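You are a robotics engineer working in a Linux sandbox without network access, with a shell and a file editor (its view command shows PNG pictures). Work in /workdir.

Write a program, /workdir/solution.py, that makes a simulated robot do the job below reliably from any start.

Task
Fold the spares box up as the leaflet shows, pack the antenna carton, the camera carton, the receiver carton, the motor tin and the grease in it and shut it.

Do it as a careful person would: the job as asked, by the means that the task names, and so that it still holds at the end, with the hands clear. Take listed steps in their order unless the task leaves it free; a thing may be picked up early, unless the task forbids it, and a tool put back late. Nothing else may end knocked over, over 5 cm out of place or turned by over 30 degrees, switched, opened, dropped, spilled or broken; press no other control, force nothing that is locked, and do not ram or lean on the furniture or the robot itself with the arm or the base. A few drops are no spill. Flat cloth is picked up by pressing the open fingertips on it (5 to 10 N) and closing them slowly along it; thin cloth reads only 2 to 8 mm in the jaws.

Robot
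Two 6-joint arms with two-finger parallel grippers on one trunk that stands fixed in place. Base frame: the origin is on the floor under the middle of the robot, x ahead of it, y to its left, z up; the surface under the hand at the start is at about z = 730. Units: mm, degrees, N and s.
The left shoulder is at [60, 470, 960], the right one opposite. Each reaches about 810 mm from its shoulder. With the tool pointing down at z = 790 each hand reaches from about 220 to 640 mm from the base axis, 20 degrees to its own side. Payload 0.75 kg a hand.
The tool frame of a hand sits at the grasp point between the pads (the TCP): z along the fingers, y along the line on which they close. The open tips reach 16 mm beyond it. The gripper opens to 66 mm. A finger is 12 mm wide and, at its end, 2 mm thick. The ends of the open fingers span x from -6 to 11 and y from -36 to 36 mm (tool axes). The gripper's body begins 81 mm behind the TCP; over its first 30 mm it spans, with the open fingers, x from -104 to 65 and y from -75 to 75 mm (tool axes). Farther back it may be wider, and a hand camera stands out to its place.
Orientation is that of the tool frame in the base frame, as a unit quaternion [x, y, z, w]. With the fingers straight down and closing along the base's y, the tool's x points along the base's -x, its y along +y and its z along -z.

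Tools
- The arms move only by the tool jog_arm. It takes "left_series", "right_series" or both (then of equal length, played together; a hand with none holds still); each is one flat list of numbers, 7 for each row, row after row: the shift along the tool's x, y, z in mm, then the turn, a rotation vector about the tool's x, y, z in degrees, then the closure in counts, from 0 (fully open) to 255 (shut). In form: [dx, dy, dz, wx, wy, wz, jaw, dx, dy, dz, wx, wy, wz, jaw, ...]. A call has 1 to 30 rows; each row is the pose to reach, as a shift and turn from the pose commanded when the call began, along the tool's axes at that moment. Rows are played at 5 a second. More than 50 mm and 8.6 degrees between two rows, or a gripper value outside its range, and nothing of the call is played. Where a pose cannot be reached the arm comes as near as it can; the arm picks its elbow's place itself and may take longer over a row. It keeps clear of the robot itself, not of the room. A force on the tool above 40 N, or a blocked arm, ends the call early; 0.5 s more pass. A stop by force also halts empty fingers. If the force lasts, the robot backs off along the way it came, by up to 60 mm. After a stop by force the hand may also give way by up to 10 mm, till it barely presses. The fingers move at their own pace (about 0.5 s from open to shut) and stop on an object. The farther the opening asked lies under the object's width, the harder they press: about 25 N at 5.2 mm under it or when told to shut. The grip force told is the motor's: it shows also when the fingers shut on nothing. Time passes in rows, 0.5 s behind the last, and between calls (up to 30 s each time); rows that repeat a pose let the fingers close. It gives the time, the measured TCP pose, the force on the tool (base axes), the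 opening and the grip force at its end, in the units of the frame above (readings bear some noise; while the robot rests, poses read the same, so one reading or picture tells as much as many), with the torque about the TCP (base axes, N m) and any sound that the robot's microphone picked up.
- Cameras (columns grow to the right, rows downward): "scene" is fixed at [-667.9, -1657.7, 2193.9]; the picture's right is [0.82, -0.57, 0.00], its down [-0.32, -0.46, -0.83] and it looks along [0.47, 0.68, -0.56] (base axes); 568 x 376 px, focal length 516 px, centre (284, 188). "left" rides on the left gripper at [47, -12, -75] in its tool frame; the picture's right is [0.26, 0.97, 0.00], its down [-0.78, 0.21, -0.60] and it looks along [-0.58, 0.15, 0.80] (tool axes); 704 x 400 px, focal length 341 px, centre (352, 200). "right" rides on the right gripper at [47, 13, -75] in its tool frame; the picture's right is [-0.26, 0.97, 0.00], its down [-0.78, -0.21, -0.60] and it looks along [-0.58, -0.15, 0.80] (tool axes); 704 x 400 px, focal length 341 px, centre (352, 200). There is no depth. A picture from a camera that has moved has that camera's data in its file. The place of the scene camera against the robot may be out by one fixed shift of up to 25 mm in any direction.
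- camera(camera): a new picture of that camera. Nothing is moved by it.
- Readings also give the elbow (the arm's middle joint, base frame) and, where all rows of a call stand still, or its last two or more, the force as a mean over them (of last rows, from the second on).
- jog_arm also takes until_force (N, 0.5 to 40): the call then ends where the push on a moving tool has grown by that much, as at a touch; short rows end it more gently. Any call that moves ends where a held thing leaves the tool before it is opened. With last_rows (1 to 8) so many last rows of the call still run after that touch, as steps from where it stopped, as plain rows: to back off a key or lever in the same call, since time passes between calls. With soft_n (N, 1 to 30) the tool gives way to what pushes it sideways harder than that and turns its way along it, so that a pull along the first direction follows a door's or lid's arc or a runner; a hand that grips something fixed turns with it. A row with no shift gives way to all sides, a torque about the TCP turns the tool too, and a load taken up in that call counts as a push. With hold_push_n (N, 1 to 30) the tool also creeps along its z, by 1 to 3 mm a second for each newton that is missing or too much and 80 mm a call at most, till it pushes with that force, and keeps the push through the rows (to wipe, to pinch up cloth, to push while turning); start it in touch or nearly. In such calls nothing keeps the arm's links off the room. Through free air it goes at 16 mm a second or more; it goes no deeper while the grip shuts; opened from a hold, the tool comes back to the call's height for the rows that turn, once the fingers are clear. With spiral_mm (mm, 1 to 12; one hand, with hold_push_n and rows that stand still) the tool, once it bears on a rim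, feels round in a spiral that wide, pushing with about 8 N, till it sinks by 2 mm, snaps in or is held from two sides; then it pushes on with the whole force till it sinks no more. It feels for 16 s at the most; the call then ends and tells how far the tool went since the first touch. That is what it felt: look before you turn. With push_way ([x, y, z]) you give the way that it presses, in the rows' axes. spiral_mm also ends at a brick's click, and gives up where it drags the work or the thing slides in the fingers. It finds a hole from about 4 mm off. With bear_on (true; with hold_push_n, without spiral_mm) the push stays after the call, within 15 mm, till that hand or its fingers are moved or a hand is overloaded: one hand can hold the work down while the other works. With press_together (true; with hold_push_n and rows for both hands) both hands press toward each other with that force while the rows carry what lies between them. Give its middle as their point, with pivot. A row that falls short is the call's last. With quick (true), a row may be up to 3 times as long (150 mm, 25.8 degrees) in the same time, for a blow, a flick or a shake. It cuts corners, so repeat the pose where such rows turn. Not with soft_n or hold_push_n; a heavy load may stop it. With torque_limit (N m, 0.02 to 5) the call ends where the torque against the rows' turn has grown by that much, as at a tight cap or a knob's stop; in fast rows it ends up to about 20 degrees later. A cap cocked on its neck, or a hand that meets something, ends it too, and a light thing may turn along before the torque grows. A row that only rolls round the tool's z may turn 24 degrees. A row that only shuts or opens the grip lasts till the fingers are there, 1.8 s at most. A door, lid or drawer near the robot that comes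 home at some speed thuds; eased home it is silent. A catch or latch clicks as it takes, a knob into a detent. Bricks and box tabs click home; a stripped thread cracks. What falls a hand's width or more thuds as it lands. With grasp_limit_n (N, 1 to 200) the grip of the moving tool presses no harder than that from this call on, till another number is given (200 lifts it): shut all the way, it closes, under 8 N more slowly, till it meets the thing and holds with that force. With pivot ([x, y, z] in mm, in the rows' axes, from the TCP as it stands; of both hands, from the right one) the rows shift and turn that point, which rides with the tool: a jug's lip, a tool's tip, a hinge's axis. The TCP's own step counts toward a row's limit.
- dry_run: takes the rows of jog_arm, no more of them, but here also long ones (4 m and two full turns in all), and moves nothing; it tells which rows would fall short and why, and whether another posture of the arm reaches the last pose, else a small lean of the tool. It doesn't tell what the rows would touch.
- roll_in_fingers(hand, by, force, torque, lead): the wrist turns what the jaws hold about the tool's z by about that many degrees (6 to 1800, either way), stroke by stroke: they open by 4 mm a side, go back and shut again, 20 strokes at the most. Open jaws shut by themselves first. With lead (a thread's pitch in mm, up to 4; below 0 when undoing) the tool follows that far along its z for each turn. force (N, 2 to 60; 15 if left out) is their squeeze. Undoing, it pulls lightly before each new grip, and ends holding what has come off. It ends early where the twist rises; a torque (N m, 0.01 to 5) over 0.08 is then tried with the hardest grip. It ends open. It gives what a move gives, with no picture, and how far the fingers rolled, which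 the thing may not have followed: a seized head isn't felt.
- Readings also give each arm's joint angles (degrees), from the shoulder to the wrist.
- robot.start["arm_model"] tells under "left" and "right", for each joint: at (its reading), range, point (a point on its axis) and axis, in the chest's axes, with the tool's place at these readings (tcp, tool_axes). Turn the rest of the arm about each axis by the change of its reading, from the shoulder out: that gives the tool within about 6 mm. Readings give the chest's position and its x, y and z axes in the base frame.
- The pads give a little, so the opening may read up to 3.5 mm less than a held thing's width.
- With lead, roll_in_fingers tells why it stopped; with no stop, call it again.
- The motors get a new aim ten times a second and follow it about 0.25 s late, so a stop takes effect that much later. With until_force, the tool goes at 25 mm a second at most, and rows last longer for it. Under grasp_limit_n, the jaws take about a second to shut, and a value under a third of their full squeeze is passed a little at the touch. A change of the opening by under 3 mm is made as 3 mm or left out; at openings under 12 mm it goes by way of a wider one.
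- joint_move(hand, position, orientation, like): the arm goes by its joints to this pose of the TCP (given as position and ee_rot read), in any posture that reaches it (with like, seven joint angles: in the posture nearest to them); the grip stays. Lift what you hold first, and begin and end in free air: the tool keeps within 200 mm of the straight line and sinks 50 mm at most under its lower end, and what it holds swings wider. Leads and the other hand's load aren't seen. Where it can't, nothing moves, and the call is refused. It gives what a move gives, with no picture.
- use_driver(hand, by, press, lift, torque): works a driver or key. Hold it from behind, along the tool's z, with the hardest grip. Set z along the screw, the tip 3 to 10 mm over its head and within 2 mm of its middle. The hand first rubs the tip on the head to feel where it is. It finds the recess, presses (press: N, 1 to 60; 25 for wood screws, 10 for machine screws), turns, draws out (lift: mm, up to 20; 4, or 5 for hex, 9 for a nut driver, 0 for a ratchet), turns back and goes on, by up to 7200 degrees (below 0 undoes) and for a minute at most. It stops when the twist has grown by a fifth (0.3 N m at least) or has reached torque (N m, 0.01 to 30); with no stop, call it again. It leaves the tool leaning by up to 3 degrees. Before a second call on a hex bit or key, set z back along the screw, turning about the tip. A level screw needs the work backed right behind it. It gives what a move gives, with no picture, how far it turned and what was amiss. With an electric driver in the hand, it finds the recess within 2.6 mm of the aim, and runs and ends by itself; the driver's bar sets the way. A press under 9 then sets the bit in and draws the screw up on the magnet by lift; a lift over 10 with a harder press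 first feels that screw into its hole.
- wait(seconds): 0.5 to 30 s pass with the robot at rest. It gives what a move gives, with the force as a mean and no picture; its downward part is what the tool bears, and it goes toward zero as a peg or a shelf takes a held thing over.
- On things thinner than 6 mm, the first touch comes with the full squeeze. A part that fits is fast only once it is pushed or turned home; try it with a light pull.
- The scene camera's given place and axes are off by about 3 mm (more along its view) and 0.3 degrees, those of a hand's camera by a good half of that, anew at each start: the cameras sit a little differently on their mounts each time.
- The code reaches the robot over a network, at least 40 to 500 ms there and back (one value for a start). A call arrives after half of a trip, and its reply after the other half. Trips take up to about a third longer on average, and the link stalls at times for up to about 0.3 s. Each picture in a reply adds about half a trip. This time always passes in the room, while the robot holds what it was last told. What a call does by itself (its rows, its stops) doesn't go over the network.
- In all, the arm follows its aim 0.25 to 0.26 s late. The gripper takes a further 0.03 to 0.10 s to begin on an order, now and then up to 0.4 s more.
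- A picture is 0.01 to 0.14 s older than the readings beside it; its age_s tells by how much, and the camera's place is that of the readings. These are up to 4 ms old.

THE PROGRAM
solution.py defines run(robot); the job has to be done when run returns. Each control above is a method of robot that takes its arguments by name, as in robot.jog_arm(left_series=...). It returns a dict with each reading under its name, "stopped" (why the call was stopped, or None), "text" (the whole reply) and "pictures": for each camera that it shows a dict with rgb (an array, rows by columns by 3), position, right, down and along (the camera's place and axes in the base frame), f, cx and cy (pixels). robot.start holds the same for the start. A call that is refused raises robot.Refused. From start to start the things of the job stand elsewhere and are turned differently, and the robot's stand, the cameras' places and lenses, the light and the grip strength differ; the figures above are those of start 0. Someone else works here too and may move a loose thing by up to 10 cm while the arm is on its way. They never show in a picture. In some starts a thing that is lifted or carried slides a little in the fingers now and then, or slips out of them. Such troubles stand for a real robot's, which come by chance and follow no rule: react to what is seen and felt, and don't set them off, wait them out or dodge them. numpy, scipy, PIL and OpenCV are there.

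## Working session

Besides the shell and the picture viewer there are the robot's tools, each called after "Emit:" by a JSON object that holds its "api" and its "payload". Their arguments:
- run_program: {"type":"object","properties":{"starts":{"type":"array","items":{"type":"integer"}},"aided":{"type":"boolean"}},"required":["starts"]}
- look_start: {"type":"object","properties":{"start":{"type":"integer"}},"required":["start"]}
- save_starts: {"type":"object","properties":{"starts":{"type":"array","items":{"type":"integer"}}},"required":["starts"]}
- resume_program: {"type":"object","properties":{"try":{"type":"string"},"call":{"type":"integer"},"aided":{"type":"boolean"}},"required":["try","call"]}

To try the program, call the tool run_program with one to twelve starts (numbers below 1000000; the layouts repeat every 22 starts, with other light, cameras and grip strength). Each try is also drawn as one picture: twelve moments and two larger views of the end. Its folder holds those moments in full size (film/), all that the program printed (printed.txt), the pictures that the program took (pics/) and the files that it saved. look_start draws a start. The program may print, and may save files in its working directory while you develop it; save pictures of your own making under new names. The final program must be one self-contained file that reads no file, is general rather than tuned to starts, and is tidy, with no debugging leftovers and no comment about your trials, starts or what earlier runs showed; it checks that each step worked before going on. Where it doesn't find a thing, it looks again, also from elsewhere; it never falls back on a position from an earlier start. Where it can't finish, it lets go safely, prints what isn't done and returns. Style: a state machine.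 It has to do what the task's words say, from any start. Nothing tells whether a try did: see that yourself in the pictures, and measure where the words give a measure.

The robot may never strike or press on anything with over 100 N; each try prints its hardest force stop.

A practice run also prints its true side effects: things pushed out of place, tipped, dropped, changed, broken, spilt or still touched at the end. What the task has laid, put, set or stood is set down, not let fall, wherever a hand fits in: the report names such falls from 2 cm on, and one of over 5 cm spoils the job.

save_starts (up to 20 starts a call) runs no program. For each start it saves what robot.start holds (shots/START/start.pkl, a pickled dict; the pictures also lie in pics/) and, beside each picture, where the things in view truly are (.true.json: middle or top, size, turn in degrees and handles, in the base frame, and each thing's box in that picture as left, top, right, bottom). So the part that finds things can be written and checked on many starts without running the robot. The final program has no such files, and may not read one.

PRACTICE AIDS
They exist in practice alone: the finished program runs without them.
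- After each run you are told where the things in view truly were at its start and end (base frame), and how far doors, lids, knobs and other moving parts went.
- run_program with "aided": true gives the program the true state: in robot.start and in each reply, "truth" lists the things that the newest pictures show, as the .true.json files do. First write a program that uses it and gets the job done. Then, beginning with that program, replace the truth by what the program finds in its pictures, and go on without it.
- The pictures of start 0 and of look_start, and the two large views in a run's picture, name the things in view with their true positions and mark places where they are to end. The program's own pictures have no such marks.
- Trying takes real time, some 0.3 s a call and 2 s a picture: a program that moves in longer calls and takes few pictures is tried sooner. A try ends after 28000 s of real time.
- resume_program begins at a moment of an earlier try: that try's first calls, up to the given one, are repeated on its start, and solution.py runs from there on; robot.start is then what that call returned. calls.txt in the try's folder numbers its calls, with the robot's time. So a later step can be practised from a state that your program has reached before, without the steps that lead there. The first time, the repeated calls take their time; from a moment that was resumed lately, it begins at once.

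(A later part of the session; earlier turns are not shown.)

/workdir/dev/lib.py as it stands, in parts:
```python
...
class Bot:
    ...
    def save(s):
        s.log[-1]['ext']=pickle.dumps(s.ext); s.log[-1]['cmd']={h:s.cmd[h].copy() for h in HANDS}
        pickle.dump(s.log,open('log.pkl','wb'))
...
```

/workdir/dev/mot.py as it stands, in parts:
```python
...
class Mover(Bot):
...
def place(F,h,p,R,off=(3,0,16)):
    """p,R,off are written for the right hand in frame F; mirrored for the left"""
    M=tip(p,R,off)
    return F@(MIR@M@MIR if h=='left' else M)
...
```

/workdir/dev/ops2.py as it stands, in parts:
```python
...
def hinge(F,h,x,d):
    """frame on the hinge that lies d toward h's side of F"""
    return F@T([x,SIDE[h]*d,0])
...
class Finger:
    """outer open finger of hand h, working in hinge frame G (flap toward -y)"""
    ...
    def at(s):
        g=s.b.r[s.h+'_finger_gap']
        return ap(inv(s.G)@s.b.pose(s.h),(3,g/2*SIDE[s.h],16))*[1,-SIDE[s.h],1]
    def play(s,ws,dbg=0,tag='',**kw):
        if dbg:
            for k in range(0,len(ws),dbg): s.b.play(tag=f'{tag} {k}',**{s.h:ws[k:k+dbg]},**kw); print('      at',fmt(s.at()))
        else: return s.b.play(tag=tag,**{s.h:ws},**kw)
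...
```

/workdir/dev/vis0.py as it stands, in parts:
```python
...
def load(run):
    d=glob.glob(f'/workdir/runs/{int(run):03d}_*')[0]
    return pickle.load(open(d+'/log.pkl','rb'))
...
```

```bash
cd /workdir; cat dev/ops.py dev/ops2.py solution.py
```

```text
from mot import *
UPZ=lambda M,d: T([0,0,d])@M
def rest(h): return T([330,SIDE[h]*260,900],Rx(-SIDE[h]*15)@DOWN)
def move_item(b,h,name,xy,yaw2=None):
    t=b.things[name]; c=np.array(t['centre']); yaw=t['yaw'] if t['size'][0]!=t['size'][1] else 0
    yaw=(yaw+90)%180-90; yaw2=yaw if yaw2 is None else yaw2
    A=tip([c[0],c[1],734],Rz(yaw)@DOWN); B=tip([xy[0],xy[1],735],Rz(yaw2)@DOWN)
    b.reach(**{h:W(UPZ(A,60),66)}); b.play(step=12,**{h:A}); b.play(**{h:W(A,t['size'][1]-6)},hold=2,tag='grip')
    b.play(**{h:[UPZ(A,35),UPZ(B,35),B]}); b.play(**{h:[W(B,66),W(B,66),UPZ(B,80)]},tag='put')
def hold(b,h,F,x,y,N=14,lean=25,z=3,turn=0):
    R=Rx(lean)@Rz(turn)@DOWN
    b.reach(**{h:[W(place(F,h,[x,y,70],R),0),place(F,h,[x,y,z+10],R)]})
    b.play(step=4,tag='hold',**{h:[place(F,h,[x,y,z],R),W(None,None,[0,0,-N])]})
def unhold(b,h):
    M=b.pose(h); b.arm[h]['M']=M
    b.play(step=10,**{h:[W(M),UPZ(M,10),UPZ(M,80)]})
def cs(a): return np.cos(np.radians(a)),np.sin(np.radians(a))
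def lift(b,h,F,x,d,Rad,top=55,lean=10,push=10,dbg=False):
    """hinge at y=-d of frame F, flap of radius Rad lying towards -y"""
    R=Rx(lean)@DOWN; off=(3,-33,16); P=lambda y,z: place(F,h,[x,y,z],R,off); I=inv(F)
    at=lambda: ap(I@b.pose(h),(3,33*SIDE[h],16))*[1,-SIDE[h],1]
    V=lambda y,z: vec(F,h,[0,y,z])
    y0=-d-Rad-8
    b.reach(**{h:[W(P(y0,50),66),P(y0,6)]})
    b.play(step=3,**{h:P(y0,-2.5)}); z0=at()[2]
    b.arm[h]['M']=P(y0,z0)
    b.play(step=3,**{h:[W(P(y0+3,z0),None,V(0,-1)),W(P(-d-Rad,z0),None,V(2,-2)),W(None,None,V(push,-2))]})
    e=at(); print('   table z',round(z0,1),'edge at',fmt(e-[x,-d-Rad,0]))
    d=-e[1]-Rad; b.arm[h]['M']=P(e[1],z0)
    def A(a):
        c,s_=cs(a); ft=a/50
        return W(P(-d-Rad*c,z0+Rad*s_),None,V(push*c+ft*s_,-push*s_+ft*c))
    angs=[0,2,5]+list(np.arange(10,top,6.))+[top]
    if dbg:
        for k in range(0,len(angs),3): b.play(step=5,tag=f'a{angs[k:k+3][-1]}',**{h:[A(a) for a in angs[k:k+3]]})
    else: b.play(step=5,tag=f'lift {top}',**{h:[A(a) for a in angs]})
    c,s_=cs(top); M=A(top).M
    b.play(step=8,tag='let go',**{h:[W(M),P(-d-(Rad+5)*c-3,(Rad+5)*s_),P(y0-4,Rad*s_)]})
def sweep(b,h,F,x,d,Rad,top,lean=20,a0=22,r2=None,endF=3,dbg=False):
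    R=Rx(lean)@DOWN; off=(3,-33,16); P=lambda y,z: place(F,h,[x,y,z],R,off)
    V=lambda y,z: vec(F,h,[0,y,z]); r2=r2 or Rad*0.68
    b.reach(**{h:[W(P(-d-Rad-10,20),66),P(-d-Rad-8,4)]})
    def A(a):
        r=np.interp(a,[5,30,70],[Rad-2,Rad-7,r2]); c,s_=cs(a); ft=np.interp(a,[0,90,180],[0.5,2,endF])
        return W(P(-d-r*c,r*s_+1.5+3*a/180),None,V(ft*s_,ft*c))
    angs=list(np.arange(5,top,8.))+[top]
    if dbg:
        for k in range(0,len(angs),3): b.play(step=5,tag=f'a{angs[k:k+3][-1]}',**{h:[A(a) for a in angs[k:k+3]]})
    else: b.play(step=5,tag=f'sweep {top}',hold=2,**{h:[A(a) for a in angs]})
    b.play(step=8,tag='back',**{h:[W(A(a).M) for a in np.arange(top-10,60,-12)]+[P(-d-22,35),P(-d-22,75)]})
from ops import *
def hinge(F,h,x,d):
    """frame on the hinge that lies d toward h's side of F"""
    return F@T([x,SIDE[h]*d,0])
PAD=(3,-33,16)
class Finger:
    """outer open finger of hand h, working in hinge frame G (flap toward -y)"""
    def __init__(s,b,h,G): s.b=b; s.h=h; s.G=G
    def w(s,y,z,lean,fy=0,fz=0,gap=66,x=0):
        return W(place(s.G,s.h,[x,y,z],Rx(lean)@DOWN,(3,-gap/2,16)),gap,vec(s.G,s.h,[0,fy,fz]))
    def at(s):
        g=s.b.r[s.h+'_finger_gap']
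        return ap(inv(s.G)@s.b.pose(s.h),(3,g/2*SIDE[s.h],16))*[1,-SIDE[s.h],1]
    def play(s,ws,dbg=0,tag='',**kw):
        if dbg:
            for k in range(0,len(ws),dbg): s.b.play(tag=f'{tag} {k}',**{s.h:ws[k:k+dbg]},**kw); print('      at',fmt(s.at()))
        else: return s.b.play(tag=tag,**{s.h:ws},**kw)
def lift2(b,h,G,R,top=45,lean=0,push=13,dbg=0,need=4.5):
    f=Finger(b,h,G); y0=-R-9
    b.reach(**{h:[f.w(y0,50,lean),f.w(y0,6,lean)]})
    f.play([f.w(y0,-3,lean)],step=3); z0=f.at()[2]
    b.arm[h]['M']=f.w(y0,z0,lean).M
    f.play([f.w(y0+3,z0,lean,0,-2),f.w(-R,z0,lean,2,-3),f.w(-R,z0,lean,push,-3)],step=3)
    e=f.at(); print('   table z',round(z0,1),'edge at',fmt(e-[0,-R,0]))
    y=e[1]+R; b.arm[h]['M']=f.w(e[1],z0,lean).M
    def A(a):
        c,s_=cs(a); ft=need*min(a/14,1); p=np.interp(a,[0,20,45],[push,push,push*0.6])
        return f.w(y-R*c,z0+R*s_,lean+a/4,p*c+ft*s_,-p*s_+ft*c)
    f.play([A(a) for a in [0,2,5]+list(np.arange(10,top,5.))+[top]],dbg,'lift',step=5)
    e=f.at(); r=np.hypot(e[1]-y,e[2]-z0); a=np.degrees(np.arctan2(e[2]-z0,y-e[1])); print(f'   r={r:.1f} a={a:.0f}')
    b.arm[h]['M']=b.pose(h); L=lean+top/4
    f.play([f.w(e[1],e[2],L),f.w(e[1]-8,e[2]+2,L),f.w(y0-6,e[2],L)],0,'let go',step=8)
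    return y,z0
def sweep2(b,h,G,R,top,y=0,z0=0,lean=(30,22),dbg=0,need=3.5,gapend=66,r2=None):
    f=Finger(b,h,G); r2=r2 or R*0.7
    b.reach(**{h:[f.w(y-R-12,z0+20,lean[0]),f.w(y-R-8,z0+2,lean[0])]})
    def A(a):
        r=np.interp(a,[0,30,70],[R-2,R-9,r2]); c,s_=cs(a); ft=need*np.interp(a,[10,90,180],[0,0.8,1.3])
        return f.w(y-r*c-1.5*s_,z0+1.5+r*s_-1.5*c,np.interp(a,[30,90],lean),ft*s_,ft*c,np.interp(a,[100,150],[66,gapend]))
    f.play([A(a) for a in list(np.arange(2,top,8.))+[top]],dbg,f'sweep {top}',step=5,hold=0 if dbg else 2)
    back=[A(a) for a in np.arange(top-10,top*0.5,-12)]
    for w in back: w.F*=0
    f.play(back+[f.w(y-R*0.9,R*0.8,lean[1]),f.w(y-R*0.9,R+30,lean[1])],0,'back',step=8)
def ear(b,h,F,end,sigma0=87,sigma=84,top=156,r=34,zt=27,dbg=0,e1=-39):
    """end=-1 front, +1 back"""
    def P(e,sg=sigma,z=zt):
        S=T([end*58,-86,1.5],Rx(90-sg))@T(R=Rz(end*e))
        M=S@tip([end*r,0,z],Rz(0 if end>0 else 180)@DOWN)
        return F@(MIR@M@MIR if h=='left' else M)
    A=P(e1,sigma0,75)
    q=ik(h,A,b.q(h))
    b.reach(turn=8,**{h:[W(A,36),P(e1,sigma0,50)]})
    b.play(step=10,tag='pinch',**{h:[W(P(e1,sigma0)),W(None,0),W(None,0),W(None,0)]})
    es=list(np.arange(e1,top,8.))+[top]
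    ws=[W(P(e)) for e in es]
    if dbg:
        for k in range(0,len(ws),dbg): b.play(turn=8,tag=f'e{es[k:k+dbg][-1]}',**{h:ws[k:k+dbg]})
    else: b.play(turn=8,tag=f'ear {top}',hold=1,**{h:ws})
    e0=0.6*(top-14)
    b.play(turn=8,tag='back',**{h:[W(P(e)) for e in np.linspace(top,e0,9)]+[W(P(e0,sigma0),20),W(None,20)]})
    b.play(step=12,tag='up',**{h:P(e0,sigma0,80)})
def turnbox(b,h,F2,sigma=86):
    F=b.box()
    def P(F,sg,z=28):
        M=T([0,-86,1.5],Rx(90-sg))@tip([0,0,z],DOWN)
        return F@(MIR@M@MIR if h=='left' else M)
    b.reach(turn=8,**{h:[W(P(F,85,80),30),P(F,85,50)]})
    b.play(step=10,tag='pinch',**{h:[W(P(F,85)),W(None,0),W(None,0),W(P(F,sigma))]})
    b.play(step=12,turn=5,tag='turn',**{h:[P(interp(F,F2,t),sigma) for t in np.linspace(0,1,7)[1:]]})
    b.play(step=10,tag='free',**{h:[W(P(F2,sigma),34),W(P(F2,sigma,80))]})
def roll(b,h,G,dbg=0):
    """G: frame on the front wall hinge"""
    f=Finger(b,h,G)
    def B(y,z,lean,gap,fy=0,fz=0):
        return W(place(G,h,[0,y,z],Rx(lean)@DOWN,(3,gap/2+1,16)),gap,vec(G,h,[0,fy,fz]))
    r=72
    def S(a):
        c,s_=cs(a); ft=np.interp(a,[40,90],[0,3])
        return B(-r*c-3*s_,1.5+r*s_-3*c,20,50,ft*s_,ft*c)
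    b.reach(**{h:[B(-110,110,20,50),B(-110,42,20,50)]})
    f.play([S(a) for a in np.arange(45,91,9)],dbg,'upright',step=8)
    def Rl(t):
        c,s_=cs(t); h2=np.array([0,46.4])+7.6*np.array(cs(t/2))[::-1]
        p=h2+24*np.array([s_,c])+2.5*np.array([-c,s_]); ft=np.interp(t,[0,30,180],[3,7,7])
        lean=np.interp(t,[60,150],[20,3])
        gap=np.interp(t,[0,60,90],[50,45,p[0]+3]) if t<90 else p[0]+2
        return B(p[0],p[1],lean,gap,ft*c*(t<90),-ft*s_)
    f.play([Rl(t) for t in np.arange(10,171,10)],dbg,'roll',step=8)
    f.play([B(5.5,21,2,0)]*4,0,'squeeze')
    f.play([B(12,21,2,18),B(12,21,2,18),B(12,70,2,18)],0,'open',step=12)
def chain(fw,wt,iw):
    """H2 point and direction of inner wall in hinge frame (y,z)"""
    d=lambda a: np.array([-cs(a)[0],cs(a)[1]])
    return np.array([0,1.5])+45*d(fw)+7.6*d(fw+wt), d(fw+wt+iw)
def crease_inner(b,h,G,fw0=41,fw1=18,top=84,rho=14,dbg=0):
    def P(fw,wt,iw,rho=rho,gap=None):
        p,d=chain(fw,wt,iw); p=p+rho*d
        return W(place(G,h,[0,*p],Rx(90-fw-wt-iw)@DOWN),gap)
    b.reach(**{h:[P(fw0,0,0,75,36),P(fw0,0,0,55)]})
    b.play(step=10,tag='pinch',**{h:[P(fw0,0,0),W(None,0),W(None,0),W(None,0)]})
    ws=[P(fw0+(fw1-fw0)*t,min(10,60*t),top*t) for t in np.linspace(0,1,13)[1:]]
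    Finger(b,h,G).play(ws,dbg,'crease')
    b.play(tag='back',**{h:[P(fw0-10,0,45),P(fw0-10,0,45,gap=20),P(fw0-10,0,45,gap=20),P(fw0-10,0,45,70)]})
def roll2(b,h,G,dbg=0,fw0=26):
    f=Finger(b,h,G)
    def B(y,z,lean,gap,fy=0,fz=0):
        return W(place(G,h,[0,y,z],Rx(lean)@DOWN,(3,gap/2+1,16)),gap,vec(G,h,[0,fy,fz]))
    def P(fw,wt,iw,rho,lean,ft,gap=None):
        p,d=chain(fw,wt,iw); n=np.array([d[1],-d[0]]); p=p+rho*d-2.5*n
        return B(*p,lean,gap or (p[0]+4)/cs(lean)[0],ft*n[0]*(n[0]>0),ft*n[1])
    b.reach(**{h:[B(-72,110,15,52),B(-72,46,15,52)]})
    f.play([P(fw0+(90-fw0)*t,5*t,40+18*t,24,15,4*t,52) for t in np.linspace(0,1,7)],dbg,'upright',step=8)
    ws=[P(90,5+7*t,58+22*t,24,15,4+5*t,52-10*t) for t in np.linspace(0,1,4)[1:]]
    ws+=[P(90,12+73*t,80,24+7*t,15-13*t,9) for t in np.linspace(0,1,9)[1:]]
    f.play(ws,dbg,'roll',step=8)
    f.play([B(5.5,19,2,0)]*4,0,'squeeze')
    f.play([B(12,19,2,18),B(12,19,2,18),B(12,70,2,18)],0,'open',step=12)
def brace(b,h,B,u=28,N=14,lean=25,vin=40,vout=87.5):
    """B box frame; straddle the left side (v>0)"""
    R=Ry(lean)@Rx(4)@DOWN
    def P(z,gap,F=(0,0,0)): return W(B@tip([u,vin,z],R,(3,-gap/2,16)),gap,F)
    b.reach(turn=8,**{h:[P(90,66),P(14,66)]})
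    b.play(step=4,tag='brace',**{h:[P(3,66),P(3,66,[0,0,-N])]})
    b.play(step=3,tag='upright',hold=2,**{h:[P(3,g,[0,0,-N]) for g in np.linspace(66,vout-vin,4)]})
def roll3(b,h,G,dbg=0,fw0=26,fw=74):
    f=Finger(b,h,G)
    def B(y,z,lean,gap,fy=0,fz=0):
        return W(place(G,h,[0,y,z],Rx(lean)@DOWN,(3,gap/2+1,16)),gap,vec(G,h,[0,fy,fz]))
    def P(fw,wt,iw,rho,lean,fy,fz,gap):
        p,d=chain(fw,wt,iw); n=np.array([d[1],-d[0]]); p=p+rho*d-2.5*n
        return B(*p,lean,gap,fy,fz)
    b.reach(**{h:[B(-72,110,15,54),B(-72,46,15,54)]})
    f.play([P(fw0+(fw-fw0)*t,5*t,40+14*t,28,15,3*t,0,54) for t in np.linspace(0,1,6)],dbg and 6,'upright',step=8)
    K=np.array([[fw,5,54,28,15,3,0,54],[fw,12,80,28,15,1,-7,54],[fw+2,40,82,28,12,0,-9,50],[fw+8,65,82,29,8,-2,-7,38],[fw+14,85,82,30,3,0,-2,14]],float)
    ws=[P(*(K[i]+(K[i+1]-K[i])*t)) for i in range(4) for t in (1/3,2/3,1)]
    f.play(ws,dbg,'roll',step=8)
    f.play([B(5.5,17,2,0)]*4,0,'squeeze')
    f.play([B(12,17,2,18),B(12,17,2,18),B(12,70,2,18)],0,'open',step=12)
def away(b,h):
    b.play(**{h:UPZ(b.pose(h),30)}); b.play(turn=8,**{h:rest(h)})
def roll4(b,h,G,K,dbg=0,sub=2):
    """K rows: fw,wt,iw,rho,lean,fy,fz,gap"""
    f=Finger(b,h,G); K=np.array(K,float)
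    def B(y,z,lean,gap,fy=0,fz=0):
        return W(place(G,h,[0,y,z],Rx(lean)@DOWN,(3,gap/2+1,16)),gap,vec(G,h,[0,fy,fz]))
    def P(fw,wt,iw,rho,lean,fy,fz,gap):
        p,d=chain(fw,wt,iw); n=np.array([d[1],-d[0]]); p=p+rho*d-2.5*n
        return B(*p,lean,gap,fy,fz)
    b.reach(**{h:[B(-85,110,15,54),B(-85,46,15,54)]})
    f.play([P(*(K[0]+(K[1]-K[0])*t)) for t in np.linspace(0,1,6)],dbg and 6,'upright',step=8)
    ws=[P(*(K[i]+(K[i+1]-K[i])*t/sub)) for i in range(1,len(K)-1) for t in range(1,sub+1)]
    f.play(ws,dbg,'roll',step=8)
    f.play([B(5.5,17,2,0)]*4,0,'squeeze')
    f.play([B(12,17,2,18),B(12,17,2,18),B(12,70,2,18)],0,'open',step=12)
def crease_top(b,h,G,fw0=41,fw1=14,top=92,rho=1,dbg=0):
    def P(fw,wt,rho=rho,gap=None):
        p,d=chain(fw,wt,0); p=p+(rho-7.6)*d
        return W(place(G,h,[0,*p],Rx(90-fw-wt)@DOWN),gap)
    b.reach(**{h:[P(fw0,0,85,30),P(fw0,0,62)]})
    b.play(step=10,tag='pinch',**{h:[P(fw0,0),W(None,0),W(None,0),W(None,0)]})
    ws=[P(fw0+(fw1-fw0)*t,top*t) for t in np.linspace(0,1,13)[1:]]
    Finger(b,h,G).play(ws,dbg,'crease')
    b.play(tag='back',**{h:[P(fw0-10,45),P(fw0-10,45,gap=20),P(fw0-10,45,gap=20),P(fw0-10,45,75)]})
import sys; sys.path.insert(0,'/workdir/dev')
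from ops2 import *
def run(robot):
    b=Mover(robot,('028_start6',212))
    try:
        h='right'; G=hinge(b.box()@T(R=Rz(-90)),h,0,61.5)
        crease_top(b,h,G,dbg=4)
        roll4(b,h,G,[[30,42,0,26,15,0,0,54],[82,55,3,26,15,3,0,54],[84,75,10,26,15,2,-5,54],[86,80,25,26,12,1,-8,52],[88,82,45,27,10,0,-8,46],[89,85,65,28,6,0,-6,34],[90,88,82,30,3,0,-2,14]],dbg=1)
    finally: b.save()
```

```bash
cd /workdir; ls runs runs/030_start6 runs/030_start6/film; cat runs/030_start6/printed.txt | cut -c1-220; cat dev/v.py dev/vis0.py; cat shots/6/pics/000_scene.true.json | head -c 5000
```

```text
runs:
003_start0
004_start6
005_start6
006_start6
007_start6
008_start6
009_start19
009_start6
010_start6
011_start6
012_start6
013_start6
014_start6
015_start6
016_start6
017_start6
018_start6
019_start6
020_start6
021_start6
022_start6
023_start6
024_start6
025_start6
026_start6
027_start6
028_start6
029_start6
030_start6

runs/030_start6:
calls.txt
film
film.png
log.pkl
printed.txt
solution.py

runs/030_start6/film:
00_430s.png
01_430s.png
02_430s.png
03_454s.png
04_454s.png
05_454s.png
06_454s.png
07_454s.png
08_454s.png
09_470s.png
10_470s.png
11_470s.png
#214 pinch |R e=[0.8 -0.1 -0.5] F=[-4 -5 4] g=2 IW=0 WT=-1 FW=43
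#215 crease 0 |R e=[2.3 4.0 5.9] F=[0 2 -1] g=2 IW=4 WT=14
      at [2.4 -35.5 31.6]
#216 crease 4 |R e=[2.4 2.1 3.8] F=[-3 -3 5] g=2 WT=50 FW=29
      at [2.5 -40.5 23.7]
#217 crease 8 |R e=[2.6 1.4 3.8] F=[-1 -4 6] g=2 WT=81 FW=20
      at [2.6 -43.1 17.4]
#218 back |R e=[-3.4 -2.2 -2.1] F=[4 5 -2] g=20 IW=1 WT=40 FW=30
#222 upright 0 |R e=[-0.4 3.3 1.9] F=[-5 -7 3] g=54 IW=3 WT=54 FW=82 RFE=88 LFE=92 RS=82
      at [-0.4 -31.9 57.5]
#223 roll 0 |R e=[-0.4 3.3 0.9] F=[-4 -6 3] g=54 WT=64 IW=7 LFE=95
      at [-0.3 -26.3 50.2]
#224 roll 1 |R e=[-0.6 3.2 -1.5] F=[-2 -4 6] g=54 box=[339 -32 731]@89 WT=78 IW=9 LFE=97 LS=84
      at [-0.6 -22.3 40.5]
#225 roll 2 |R e=[-0.5 0.8 -3.4] F=[-2 -4 5] g=54 WT=89 LFE=93 LS=88
      at [-0.7 -23.0 35.1]
#226 roll 3 |R e=[-0.5 -0.1 -2.6] F=[-4 -6 10] g=51 WT=92 IW=16 FW=80 LFE=90 LS=90
      at [-0.6 -21.2 32.2]
#227 roll 4 |R e=[-0.1 -0.5 -3.7] F=[-3 -5 10] g=48 WT=81 IW=42 FW=82
      at [-0.1 -19.0 26.8]
#228 roll 5 |R e=[-0.2 -0.6 -5.0] F=[-2 -2 6] g=46 WT=83 FW=86 IW=50 RFE=89
      at [-0.3 -17.5 21.3]
#229 roll 6 |R e=[-1.4 -0.9 -5.5] F=[-4 -2 5] g=40 WT=91 FW=88 IW=52
      at [-1.4 -14.8 18.1]
#230 roll 7 |R e=[-1.9 1.1 -4.1] F=[-3 -4 5] g=35 WT=97
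      at [-1.9 -10.8 16.9]
#231 roll 8 |R e=[-2.2 1.5 -2.3] F=[-6 -7 8] g=24 IW=57
      at [-2.3 -3.8 16.5]
#232 roll 9 |R e=[0.9 1.0 0.9] F=[-9 -15 6] g=19 box=[341 -31 731]@90 IW=66 WT=94
      at [0.6 -1.0 17.6]
#233 squeeze |R e=[1.1 2.8 1.8] F=[-5 -8 4] g=17 IW=77 WT=86
#234 open |R e=[0.5 -0.7 -2.7] F=[0 0 -5] g=18 box=[340 -33 731]@89 IW=39 WT=56 FW=53 RFE=86 LFE=83 LS=84
import sys,glob,cv2,numpy as np
# usage: v.py run [n ...] ; montage of hand/scene pictures, hand ones turned upright
run=glob.glob(f'/workdir/runs/{int(sys.argv[1]):03d}_*')[0]
a=sys.argv[2:]; sc=1.0; cols=2
if a and a[0].startswith('s='): sc=float(a.pop(0)[2:])
if a and a[0].startswith('c='): cols=int(a.pop(0)[2:])
fs=sorted(glob.glob(run+'/im_*.png'))
if a: fs=[f for n in a for f in fs if int(f.split('im_')[-1][:3])==int(n)]
else: fs=[f for f in fs if 'im_000' not in f]
ims=[]
for f in fs:
    im=cv2.imread(f)
    if 'scene' not in f: im=im[::-1,::-1]
    c=np.zeros((400,704,3),np.uint8); c[:im.shape[0],:im.shape[1]]=im
    c=cv2.resize(c,None,fx=sc,fy=sc,interpolation=cv2.INTER_AREA if sc<1 else cv2.INTER_CUBIC)
    cv2.putText(c,f.split('im_')[-1][:-4],(3,14),0,0.5,(0,255,255),1); ims.append(c)
cols=min(cols,len(ims))
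while len(ims)%cols: ims.append(np.zeros_like(ims[0]))
cv2.imwrite('/workdir/dev/v.png',np.vstack([np.hstack(ims[i:i+cols]) for i in range(0,len(ims),cols)]))
import pickle,glob,cv2,numpy as np
from kin import *
def load(run):
    d=glob.glob(f'/workdir/runs/{int(run):03d}_*')[0]
    return pickle.load(open(d+'/log.pkl','rb'))
def pic(L,n,c=None):
    e=[e for e in L if e['n']==n][0]
    c=c or list(e['pics'])[0]
    p=dict(e['pics'][c]); p['rgb']=cv2.imread(p['file'])[...,::-1].copy(); p['name']=c
    return p,e
def campose(p):
    R=np.array([p['right'],p['down'],p['along']]).T
    U,_,V=np.linalg.svd(R)
    return T(p['position'],U@V)
def proj(p,C,P):
    q=ap(inv(C),P); return np.stack([p['cx']+p['f']*q[...,0]/q[...,2],p['cy']+p['f']*q[...,1]/q[...,2]],-1)
def boxof(e):
    t=e['things']['spares box']; return T([t['centre'][0],t['centre'][1],730],Rz(t['yaw']+90))
def rect(p,C,B,z=3,ur=(-180,280),vr=(-150,150),s=2):
    u=np.arange(ur[0],ur[1],1/s); v=np.arange(vr[1],vr[0],-1/s)
    U,V=np.meshgrid(u,v); P=ap(B,np.stack([U,V,0*U+z],-1))
    x=proj(p,C,P).astype(np.float32)-0.5
    return cv2.remap(p['rgb'],x[...,0],x[...,1],cv2.INTER_CUBIC)
{"time_s": 0.0, "things": [{"name": "spares box", "centre": [322.0, 60.0, 731.0], "size": [173.0, 123.0, 3.0], "yaw": -90.0, "tilt": 0, "foot_top_z": [730.0, 733.0], "box": [233, 198, 315, 263]}, {"name": "antenna carton", "centre": [547.0, -234.0, 740.0], "size": [92.0, 24.0, 20.0], "yaw": 53.0, "tilt": 0, "foot_top_z": [730.0, 750.0], "box": [400, 168, 426, 197]}, {"name": "spares box inside", "top": [324.0, 60.0, 733.0], "size": [146.0, 86.0], "yaw": -90.0}, {"name": "camera carton", "centre": [442.0, 286.0, 740.0], "size": [46.0, 38.0, 21.0], "yaw": 54.0, "tilt": 0, "foot_top_z": [730.0, 751.0], "box": [197, 151, 219, 174]}, {"name":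 "receiver carton", "centre": [334.0, 242.0, 739.0], "size": [56.0, 34.0, 18.0], "yaw": 167.0, "tilt": 0, "foot_top_z": [730.0, 748.0], "box": [196, 191, 220, 216]}, {"name": "motor tin", "centre": [316.0, -153.0, 741.0], "size": [46.0, 46.0, 22.0], "yaw": -92.0, "tilt": 0, "foot_top_z": [730.0, 752.0], "box": [347, 247, 367, 267]}, {"name": "grease", "centre": [427.0, -118.0, 740.0], "size": [36.0, 36.0, 20.0], "yaw": 28.0, "tilt": 0, "foot_top_z": [730.0, 750.0], "box": [349, 204, 363, 220]}, {"name": "spares box right side", "centre": [321.0, -49.0, 731.0], "moves": "turns", "axis": [-1.0, 0.01, 0.0], "pivot": [321.0, -27.0, 731.0], "now": 0.0, "shut_open": [90.0, 0.0], "box": [301, 220, 332, 268]}, {"name": "spares box right back ear", "centre": [405.0, -50.0, 731.0], "handles": [[424.0, -46.0, 731.0]], "moves": "turns", "axis": [-0.01, -1.0, 0.0], "pivot": [379.0, -50.0, 731.0], "now": 0.0, "shut_open": [90.0, 0.0], "box": [316, 202, 335, 224]}, {"name": "spares box right front ear", "centre": [235.0, -49.0, 731.0], "handles": [[212.0, -44.0, 731.0]], "moves": "turns", "axis": [0.01, 1.0, 0.0], "pivot": [263.0, -49.0, 731.0], "now": -0.0, "shut_open": [90.0, 0.0], "box": [294, 263, 317, 289]}, {"name": "spares box left side", "centre": [323.0, 169.0, 731.0], "moves": "turns", "axis": [1.0, -0.01, 0.0], "pivot": [323.0, 146.0, 731.0], "now": 0.0, "shut_open": [90.0, 0.0], "box": [217, 194, 250, 241]}, {"name": "spares box left back ear", "centre": [406.0, 168.0, 731.0], "handles": [[425.0, 159.0, 731.0]], "moves": "turns", "axis": [-0.01, -1.0, 0.0], "pivot": [381.0, 169.0, 731.0], "now": 0.0, "shut_open": [90.0, 0.0], "box": [235, 178, 256, 199]}, {"name": "spares box right lid wing", "centre": [487.0, -40.0, 731.0], "handles": [[498.0, -52.0, 731.0]], "moves": "turns",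 "axis": [-1.0, 0.01, 0.0], "pivot": [485.0, -23.0, 731.0], "now": 0.0, "shut_open": [90.0, 0.0], "box": [320, 172, 342, 201]}, {"name": "spares box left front ear", "centre": [236.0, 169.0, 731.0], "handles": [[214.0, 160.0, 731.0]], "moves": "turns", "axis": [0.01, 1.0, 0.0], "pivot": [265.0, 170.0, 731.0], "now": -0.0, "shut_open": [90.0, 0.0], "box": [212, 235, 233, 262]}, {"name": "spares box back wall", "centre": [406.0, 59.0, 731.0], "moves": "turns", "axis": [-0.01, -1.0, 0.0], "pivot": [384.0, 59.0, 731.0], "now": -0.0, "shut_open": [90.0, 0.0], "box": [251, 183, 320, 218]}, {"name": "spares box left lid wing", "centre": [489.0, 157.0, 731.0], "handles": [[499.0, 170.0, 731.0]], "moves": "turns", "axis": [1.0, -0.01, 0.0], "pivot": [486.0, 141.0, 731.0], "now": 0.0, "shut_open": [90.0, 0.0], "box": [251, 150, 272, 181]}]}
```

```bash
cd /workdir; ls runs/003_start0 runs/004_start6 runs/005_start6 | head -80; ls dev pics start0/pics
```

```text
runs/003_start0:
calls.txt
film
film.png
pics
printed.txt
solution.py

runs/004_start6:
calls.txt
film
film.png
im_000_left.png
im_000_right.png
im_000_scene.png
im_002_left.png
im_004_left.png
im_007_right.png
im_010_left.png
im_012_left.png
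im_014_left.png
im_016_left.png
im_018_left.png
im_020_left.png
im_022_scene.png
log.pkl
pics
printed.txt
solution.py

runs/005_start6:
calls.txt
film
film.png
im_000_left.png
im_000_right.png
im_000_scene.png
im_002_right.png
im_003_scene.png
im_015_right.png
im_020_right.png
im_023_right.png
im_026_right.png
im_030_right.png
im_031_scene.png
log.pkl
pics
printed.txt
solution.py
dev:
__pycache__
ident.py
kin.py
lib.py
mont.py
mot.py
ops.py
ops2.py
scenes0.png
scenes1.png
scenes2.png
scenes3.png
stiff.py
summ.py
v.png
v.py
v2.png
vis0.py

pics:

start0/pics:
000_left.json
000_left.png
000_right.json
000_right.png
000_scene.json
000_scene.png
```

View /workdir/runs/030_start6/film.png

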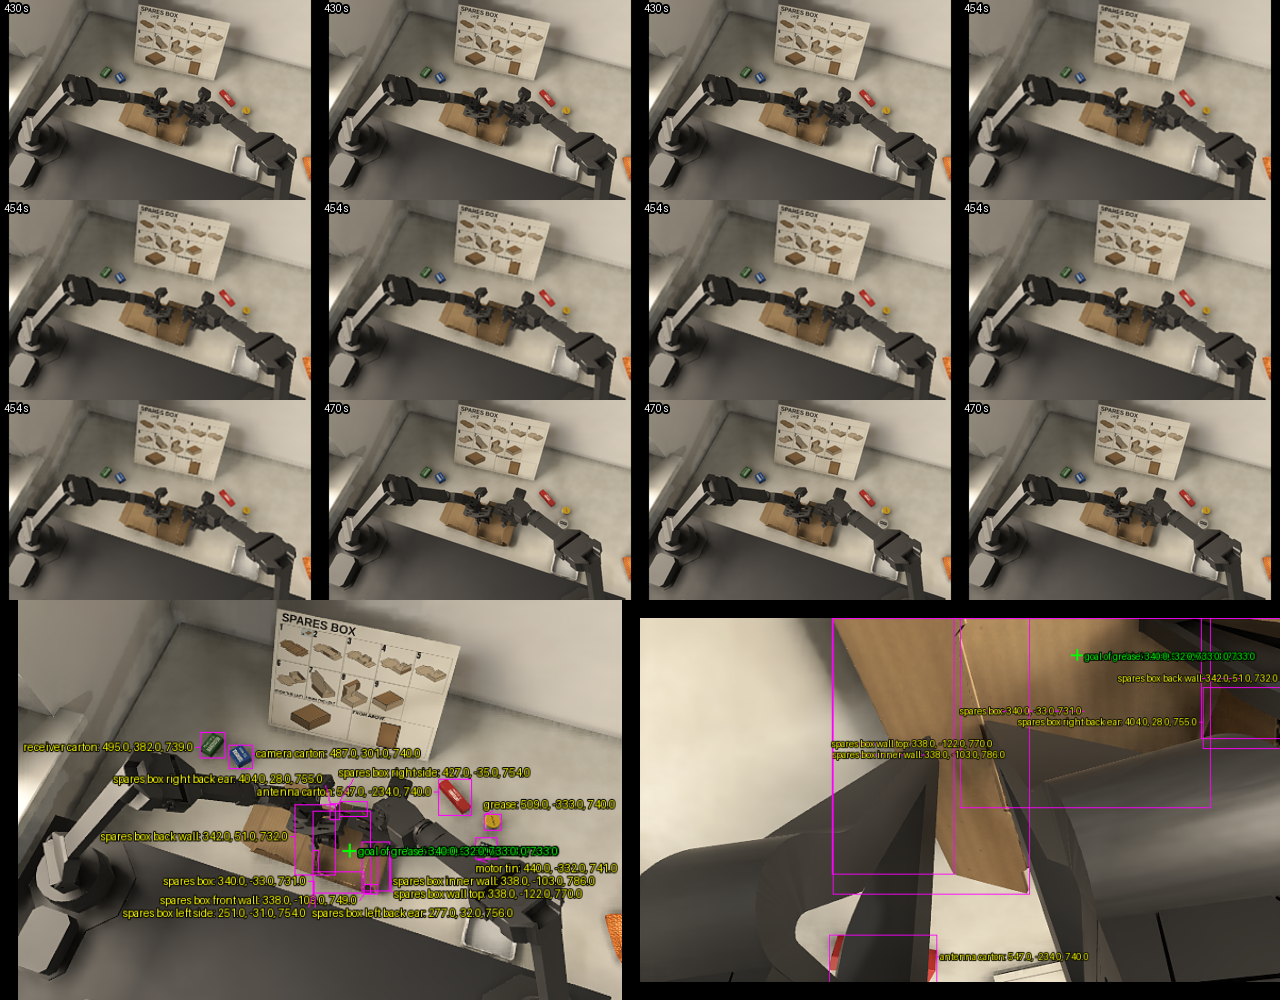

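```bash
cd /workdir; cat > solution.py <<'E'
import sys; sys.path.insert(0,'/workdir/dev')
from ops2 import *
def run(robot):
    b=Mover(robot,('030_start6',233))
    try:
        h='right'; G=hinge(b.box()@T(R=Rz(-90)),h,0,61.5); f=Finger(b,h,G)
        def B(y,z,lean,gap,fy=0,fz=0):
            return W(place(G,h,[0,y,z],Rx(lean)@DOWN,(3,gap/2+1,16)),gap,vec(G,h,[0,fy,fz]))
        for t in b.things.values():
            if 'wall' in t['name']: print({k:v for k,v in t.items() if k!='box'})
        def go(tag,*ws,**kw):
            r=f.play(list(ws),0,tag,step=5,**kw); print('     ',fmt(f.at()),r['right_grasp_force'],[b.things['spares box '+n]['now'] for n in ('front wall','wall top','inner wall')])
        go('loosen',B(22,17,2,22),B(22,17,2,22))
        go('down',B(24,9,2,26),B(24,9,2,26))
        go('squeeze',*[B(5.5,9,2,0)]*4)
        go('up',B(5.5,9,2,0,0,6),B(5.5,9,2,0,0,6))
        go('pull',B(5.5,9,2,0,-6,6),B(5.5,9,2,0,-6,6))
        go('pull',B(5.5,9,2,0,-12,0),B(5.5,9,2,0,-12,0))
        go('lean',B(5.5,9,10,0,-6,0),B(5.5,9,10,0,-6,0))
        go('lean',B(5.5,9,-6,0,-6,0),B(5.5,9,-6,0,-6,0))
        go('lean',B(5.5,9,2,0,0,0),B(5.5,9,2,0,0,0))
    finally: b.save()
E
```

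```text
(no output)
```

Emit:
{"api": "resume_program", "payload": {"try": "030_start6", "call": 233, "aided": true}}

```text
start 6: the program ran to its end; ended at 480 s after 9 calls; force stops 0; side effects: spares box is still touched; spares box front is still touched; spares box inner is still touched; picture: runs/031_start6/film.png
truly, at the start (base frame, mm): spares box middle [322.0, 60.0, 731.0], turned -90.0 degrees; antenna carton middle [547.0, -234.0, 740.0], turned 53.0 degrees; spares box inside top [324.0, 60.0, 733.0], turned -90.0 degrees; camera carton middle [442.0, 286.0, 740.0], turned 54.0 degrees; receiver carton middle [334.0, 242.0, 739.0], turned 167.0 degrees; motor tin middle [316.0, -153.0, 741.0], turned -92.0 degrees; grease middle [427.0, -118.0, 740.0], turned 28.0 degrees; spares box right side middle [321.0, -49.0, 731.0], turned to 0.0 degrees (shut 90.0, open 0.0); spares box right back ear middle [405.0, -50.0, 731.0], turned to 0.0 degrees (shut 90.0, open 0.0); spares box right front ear middle [235.0, -49.0, 731.0], turned to -0.0 degrees (shut 90.0, open 0.0); spares box left side middle [323.0, 169.0, 731.0], turned to 0.0 degrees (shut 90.0, open 0.0); spares box left back ear middle [406.0, 168.0, 731.0], turned to 0.0 degrees (shut 90.0, open 0.0); spares box right lid wing middle [487.0, -40.0, 731.0], turned to 0.0 degrees (shut 90.0, open 0.0); spares box left front ear middle [236.0, 169.0, 731.0], turned to -0.0 degrees (shut 90.0, open 0.0); spares box back wall middle [406.0, 59.0, 731.0], turned to -0.0 degrees (shut 90.0, open 0.0); spares box left lid wing middle [489.0, 157.0, 731.0], turned to 0.0 degrees (shut 90.0, open 0.0)
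truly, at the end (base frame, mm): spares box middle [348.0, -33.0, 731.0], turned 0.0 degrees; antenna carton middle [547.0, -234.0, 740.0], turned 53.0 degrees; spares box inside top [348.0, -31.0, 733.0], turned 0.0 degrees; camera carton middle [487.0, 301.0, 740.0], turned 53.0 degrees; receiver carton middle [495.0, 382.0, 739.0], turned 166.0 degrees; motor tin middle [440.0, -332.0, 741.0], turned -92.0 degrees; grease middle [509.0, -333.0, 740.0], turned 27.0 degrees; spares box inner wall middle [348.0, -88.0, 756.0], turned to 109.2 degrees (shut 90.0, open 0.0); spares box front wall middle [349.0, -94.0, 754.0], turned to 89.9 degrees (shut 90.0, open 0.0); spares box wall top middle [349.0, -91.0, 778.0], turned to 70.9 degrees (shut 90.0, open 0.0); spares box back wall middle [348.0, 52.0, 732.0], turned to 0.3 degrees (shut 90.0, open 0.0); spares box right front ear middle [407.0, -91.0, 754.0], turned to 89.6 degrees (shut 90.0, open 0.0); spares box right back ear middle [410.0, 30.0, 754.0], turned to 80.4 degrees (shut 90.0, open 0.0); spares box left back ear middle [286.0, 31.0, 754.0], turned to 77.3 degrees (shut 90.0, open 0.0); spares box right side middle [435.0, -32.0, 754.0], turned to 89.8 degrees (shut 90.0, open 0.0); spares box left side middle [262.0, -33.0, 754.0], turned to 89.4 degrees (shut 90.0, open 0.0)
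truly, parts that move: spares box right side turns from 90 (shut) to 0 (open) degrees: 0 at the start, 0 to 89.8 on the way, 89.8 at the end; spares box right back ear turns from 90 (shut) to 0 (open) degrees: 0 at the start, 0 to 80.5 on the way, 80.4 at the end; spares box right front ear turns from 90 (shut) to 0 (open) degrees: -0 at the start, -0 to 89.6 on the way, 89.6 at the end; spares box left side turns from 90 (shut) to 0 (open) degrees: 0 at the start, 0 to 90 on the way, 89.4 at the end; spares box left back ear turns from 90 (shut) to 0 (open) degrees: 0 at the start, 0 to 77.4 on the way, 77.3 at the end; spares box right lid wing turns from 90 (shut) to 0 (open) degrees: 0 at the start, 0 to 0 on the way, 0 at the end; spares box left front ear turns from 90 (shut) to 0 (open) degrees: -0 at the start, -0 to 97.3 on the way, 89.6 at the end; spares box back wall turns from 90 (shut) to 0 (open) degrees: -0 at the start, -0 to 2.3 on the way, 0.3 at the end
{'name': 'spares box back wall', 'centre': [342.0, 53.0, 731.0], 'moves': 'turns', 'axis': [1.0, -0.01, 0.0], 'pivot': [342.0, 31.0, 731.0], 'now': 0.2, 'shut_open': [90.0, 0.0]}
{'name': 'spares box front wall', 'centre': [341.0, -93.0, 754.0], 'moves': 'turns', 'axis': [-1.0, 0.01, 0.0], 'pivot': [341.0, -93.0, 731.0], 'now': 88.5, 'shut_open': [90.0, 0.0]}
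{'name': 'spares box wall top', 'centre': [341.0, -90.0, 777.0], 'moves': 'turns', 'axis': [-1.0, 0.01, 0.0], 'pivot': [341.0, -94.0, 776.0], 'now': 86.2, 'shut_open': [90.0, 0.0]}
{'name': 'spares box inner wall', 'centre': [341.0, -80.0, 756.0], 'handles': [[341.0, -76.0, 743.0]], 'moves': 'turns', 'axis': [-1.0, 0.01, 0.0], 'pivot': [341.0, -87.0, 777.0], 'now': 77.2, 'shut_open': [90.0, 0.0]}
#234 loosen |R e=[3.5 -4.1 2.8] F=[-9 -18 10] g=22 box=[342 -31 731]@90
      [3.5 -5.5 19.1] 2.2 [88.4, 85.8, 77.2]
#235 down |R e=[7.9 -2.3 7.3] F=[-8 -18 16] g=27 box=[342 -30 731]@90 IW=72
      [8.3 -5.5 15.2] 0.6 [88.3, 87.1, 71.5]
#236 squeeze |R e=[8.2 2.9 7.3] F=[6 6 3] g=15 box=[343 -30 731]@90 IW=88 WT=79
      [8.6 -0.0 15.8] 23.8 [88.6, 79.0, 88.5]
#237 up |R e=[8.1 2.9 7.4] F=[6 5 -4] g=15
      [8.5 0.1 15.9] 24.0 [88.6, 78.6, 89.1]
#238 pull |R e=[7.6 2.1 7.5] F=[6 12 -3] g=15 box=[343 -31 731]@89 IW=92 WT=77
      [8.0 -0.4 16.1] 21.8 [88.7, 77.1, 91.6]
#239 pull |R e=[7.1 0.8 7.4] F=[2 13 6] g=14 box=[342 -31 731]@89 IW=94 WT=76
      [7.4 -1.5 16.0] 20.3 [88.8, 75.7, 94.0]
#240 lean |R e=[7.2 -0.2 7.5] F=[3 8 6] g=11 box=[342 -32 731]@89 IW=108 FW=90 WT=70
      [7.6 -1.0 15.3] 27.9 [89.7, 69.7, 108.4]
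#241 lean |R e=[16.9 -1.9 10.6] F=[-9 -16 13] g=10 box=[350 -32 734]@91 tilt=2 IW=110 BW=2 RS=90
      [16.6 -1.3 19.9] 23.7 [89.9, 70.5, 109.7]
#242 lean |R e=[14.0 -2.2 5.8] F=[10 6 3] g=9 box=[348 -33 731]@90 WT=71 BW=0
      [14.3 -1.9 14.6] 21.7 [89.9, 70.9, 109.2]
```

```bash
cd /workdir; cat > solution.py <<'E'
import sys; sys.path.insert(0,'/workdir/dev')
from ops2 import *
def run(robot):
    b=Mover(robot,('031_start6',240))
    try:
        h='right'; G=hinge(b.box()@T(R=Rz(-90)),h,0,61.5); f=Finger(b,h,G)
        def B(y,z,lean,gap,fy=0,fz=0):
            return W(place(G,h,[0,y,z],Rx(lean)@DOWN,(3,gap/2+1,16)),gap,vec(G,h,[0,fy,fz]))
        def go(tag,*ws,**kw):
            r=f.play(list(ws),0,tag,step=5,**kw); print('     ',fmt(f.at()),r['right_grasp_force'],[b.things['spares box '+n]['now'] for n in ('front wall','wall top','inner wall')], r['text'][-100:] if 'click' in r['text'] else '')
        go('down',B(5.5,9,6,0,-3,-5),B(5.5,9,6,0,-3,-5))
        go('down',B(5.5,9,3,0,0,-10),B(5.5,9,3,0,0,-10))
        go('down',B(5.5,9,3,0,0,-15),B(5.5,9,3,0,0,-15))
        go('down',B(5.5,9,3,0,3,-20),B(5.5,9,3,0,3,-20))
        go('down',B(5.5,9,3,0,0,0),B(5.5,9,3,0,0,0))
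        go('open',B(14,12,2,22),B(14,12,2,22))
    finally: b.save()
E
```

```text
(no output)
```

Emit:
{"api": "resume_program", "payload": {"try": "031_start6", "call": 240, "aided": true}}

```text
start 6: the program ran to its end; ended at 484 s after 6 calls; force stops 0; side effects: spares box is still touched; picture: runs/032_start6/film.png
truly, at the start (base frame, mm): spares box middle [322.0, 60.0, 731.0], turned -90.0 degrees; antenna carton middle [547.0, -234.0, 740.0], turned 53.0 degrees; spares box inside top [324.0, 60.0, 733.0], turned -90.0 degrees; camera carton middle [442.0, 286.0, 740.0], turned 54.0 degrees; receiver carton middle [334.0, 242.0, 739.0], turned 167.0 degrees; motor tin middle [316.0, -153.0, 741.0], turned -92.0 degrees; grease middle [427.0, -118.0, 740.0], turned 28.0 degrees; spares box right side middle [321.0, -49.0, 731.0], turned to 0.0 degrees (shut 90.0, open 0.0); spares box right back ear middle [405.0, -50.0, 731.0], turned to 0.0 degrees (shut 90.0, open 0.0); spares box right front ear middle [235.0, -49.0, 731.0], turned to -0.0 degrees (shut 90.0, open 0.0); spares box left side middle [323.0, 169.0, 731.0], turned to 0.0 degrees (shut 90.0, open 0.0); spares box left back ear middle [406.0, 168.0, 731.0], turned to 0.0 degrees (shut 90.0, open 0.0); spares box right lid wing middle [487.0, -40.0, 731.0], turned to 0.0 degrees (shut 90.0, open 0.0); spares box left front ear middle [236.0, 169.0, 731.0], turned to -0.0 degrees (shut 90.0, open 0.0); spares box back wall middle [406.0, 59.0, 731.0], turned to -0.0 degrees (shut 90.0, open 0.0); spares box left lid wing middle [489.0, 157.0, 731.0], turned to 0.0 degrees (shut 90.0, open 0.0)
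truly, at the end (base frame, mm): spares box middle [342.0, -32.0, 731.0], turned -1.0 degrees; antenna carton middle [547.0, -234.0, 740.0], turned 53.0 degrees; spares box inside top [342.0, -30.0, 733.0], turned -1.0 degrees; camera carton middle [487.0, 301.0, 740.0], turned 53.0 degrees; receiver carton middle [495.0, 382.0, 739.0], turned 166.0 degrees; motor tin middle [440.0, -332.0, 741.0], turned -92.0 degrees; grease middle [509.0, -333.0, 740.0], turned 27.0 degrees; spares box inner wall middle [341.0, -86.0, 757.0], turned to 108.4 degrees (shut 90.0, open 0.0); spares box front wall middle [341.0, -93.0, 754.0], turned to 89.7 degrees (shut 90.0, open 0.0); spares box wall top middle [341.0, -90.0, 778.0], turned to 69.7 degrees (shut 90.0, open 0.0); spares box back wall middle [343.0, 53.0, 731.0], turned to 0.2 degrees (shut 90.0, open 0.0); spares box right back ear middle [405.0, 30.0, 754.0], turned to 80.4 degrees (shut 90.0, open 0.0); spares box left back ear middle [281.0, 33.0, 754.0], turned to 77.3 degrees (shut 90.0, open 0.0); spares box left side middle [255.0, -30.0, 754.0], turned to 89.4 degrees (shut 90.0, open 0.0); spares box right side middle [429.0, -33.0, 754.0], turned to 89.8 degrees (shut 90.0, open 0.0); spares box lid middle [344.0, 132.0, 732.0], turned to -0.2 degrees (shut 90.0, open 0.0)
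truly, parts that move: spares box right side turns from 90 (shut) to 0 (open) degrees: 0 at the start, 0 to 89.9 on the way, 89.8 at the end; spares box right back ear turns from 90 (shut) to 0 (open) degrees: 0 at the start, 0 to 80.5 on the way, 80.4 at the end; spares box right front ear turns from 90 (shut) to 0 (open) degrees: -0 at the start, -0 to -0 on the way, -0 at the end; spares box left side turns from 90 (shut) to 0 (open) degrees: 0 at the start, 0 to 89.8 on the way, 89.4 at the end; spares box left back ear turns from 90 (shut) to 0 (open) degrees: 0 at the start, 0 to 77.4 on the way, 77.3 at the end; spares box right lid wing turns from 90 (shut) to 0 (open) degrees: 0 at the start, 0 to 0 on the way, 0 at the end; spares box left front ear turns from 90 (shut) to 0 (open) degrees: -0 at the start, -0 to -0 on the way, -0 at the end; spares box back wall turns from 90 (shut) to 0 (open) degrees: -0 at the start, -0 to 0.2 on the way, 0.2 at the end
#241 down |R e=[7.2 0.2 6.7] F=[-3 -5 19] g=10 RS=90
      [7.6 -0.0 15.0] 25.0 [89.8, 69.8, 108.4] 
#242 down |R e=[7.4 0.1 6.5] F=[-4 -7 25] g=10
      [7.6 0.1 15.1] 24.0 [89.8, 69.7, 108.5] 
#243 down |R e=[7.4 0.1 6.5] F=[-3 -8 31] g=10
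      [7.6 0.1 15.1] 23.1 [89.8, 69.7, 108.7] 
#244 down |R e=[7.3 0.3 5.2] F=[-2 -8 32] g=10
      [7.5 0.2 13.8] 23.4 [89.8, 69.6, 108.8] 
#245 down |R e=[7.2 -0.0 4.9] F=[-2 -7 12] g=9 WT=71
      [7.4 0.3 13.6] 21.4 [89.9, 71.0, 109.2] 
#246 open |R e=[0.9 2.3 -0.1] F=[1 3 -3] g=22 WT=70
      [1.0 -6.6 11.1] 0.0 [89.7, 69.7, 108.4]
```

```bash
cd /workdir; cat > /tmp/a.py <<'E'
import sys; sys.path.insert(0,'dev')
from vis0 import *
L=load(32)
for e in L:
    if e['n'] in (239,240,246):
        r=e['r']; print(e['n'],[k for k in r if not k.startswith(('left','right'))]); t=r['text']; print(t[:1500]); print('....')
E
python3 /tmp/a.py; tail -12 runs/032_start6/calls.txt | cut -c1-200
```

```text
239 ['stopped', 'text', 't', 'chest position', 'chest axes', 'stops so far', 'truth']
t: 475.1
left_position: [346.6, 7.8, 745.9]
left_ee_rot: [-0.005, 0.955, -0.296, 0.003]
left_wrist_force: [0.4, 0.4, 19.5]
left_moment: [-0.21, 0.15, -0.02]
left_finger_gap: 0.0
left_grasp_force: 23.1
left_joint angles: [50.8, 43.9, 0.0, 94.3, 57.9, 24.4, 1.2]
left_elbow: [218.9, 274.9, 1134.9]
right_position: [351.1, -87.8, 762.4]
right_ee_rot: [-0.005, 1.0, 0.026, 0.008]
right_wrist_force: [2.0, 13.0, 6.3]
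right_moment: [0.55, -0.15, -0.05]
right_finger_gap: 14.1
right_grasp_force: 20.3
right_joint angles: [52.2, 39.9, 0.0, 89.4, 1.6, 47.9, 50.6]
right_elbow: [206.0, -282.0, 1152.0]
right joints allow a turn about the tool's z of: [120.0, -220.0]
chest position: [-0.4, 0.2, 960.0]
chest axes: [[1.0, 0.0, 0.0002], [0.0, 1.0, -0.0002], [-0.0002, 0.0002, 1.0]]
stops so far: 1, the hardest at 40 N
....
240 ['stopped', 'text', 't', 'chest position', 'chest axes', 'stops so far', 'truth']
t: 476.9
left_position: [346.6, 7.7, 745.9]
left_ee_rot: [-0.005, 0.955, -0.296, 0.003]
left_wrist_force: [-0.9, 2.2, 21.1]
left_moment: [-0.2, 0.05, 0.1]
left_finger_gap: 0.0
left_grasp_force: 23.1
left_joint angles: [50.8, 43.9, 0.0, 94.3, 57.9, 24.4, 1.2]
left_elbow: [218.9, 274.9, 1134.9]
right_position: [351.2, -91.0, 762.1]
right_ee_rot: [-0.01, 0.996, 0.091, 0.009]
right_wrist_force: [3.4, 8.1, 6.5]
right_moment: [-0.81, 0.08, 0.19]
right_finger_gap: 10.8
right_grasp_force: 27.9
right_joint angles: [49.9, 37.1, 0.0, 96.0, 9.6, 38.7, 41.7]
right_elbow: [207.0, -295.0, 1163.0]
right joints allow a turn about the tool's z of: [130.0, -210.0]
chest position: [-0.4, 0.1, 960.0]
chest axes: [[1.0, 0.0, 0.0003], [0.0, 1.0, -0.0002], [-0.0003, 0.0002, 1.0]]
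stops so far: 1, the hardest at 40 N
....
246 ['stopped', 'text', 't', 'chest position', 'chest axes', 'stops so far', 'truth']
t: 484.1
left_position: [346.5, 7.8, 746.2]
left_ee_rot: [-0.005, 0.956, -0.295, 0.003]
left_wrist_force: [-0.6, 2.8, 23.6]
left_moment: [-0.17, 0.01, 0.1]
left_finger_gap: 0.0
left_grasp_force: 23.8
left_joint angles: [50.8, 44.0, 0.0, 94.3, 57.9, 24.5, 1.2]
left_elbow: [219.0, 275.0, 1134.9]
right_position: [344.9, -89.8, 757.5]
right_ee_rot: [0.006, 1.0, 0.02, 0.0]
right_wrist_force: [1.4, 3.3, -3.1]
right_moment: [0.05, 0.03, -0.02]
right_finger_gap: 21.9
right_grasp_force: 0.0
right_joint angles: [52.6, 40.3, 0.0, 89.9, 2.0, 48.1, 52.0]
right_elbow: [205.0, -279.9, 1150.0]
right joints allow a turn about the tool's z of: [120.0, -220.0]
chest position: [-0.4, 0.1, 960.0]
chest axes: [[1.0, 0.0, 0.0003], [0.0, 1.0, -0.0001], [-0.0003, 0.0001, 1.0]]
stops so far: 1, the hardest at 40 N
....
235 470.0 s jog_arm
236 471.7 s jog_arm
237 472.8 s jog_arm
238 473.9 s jog_arm
239 475.1 s jog_arm
240 476.9 s jog_arm
241 478.1 s jog_arm
242 479.2 s jog_arm
243 480.3 s jog_arm
244 481.4 s jog_arm
245 483.1 s jog_arm
246 484.1 s jog_arm
```

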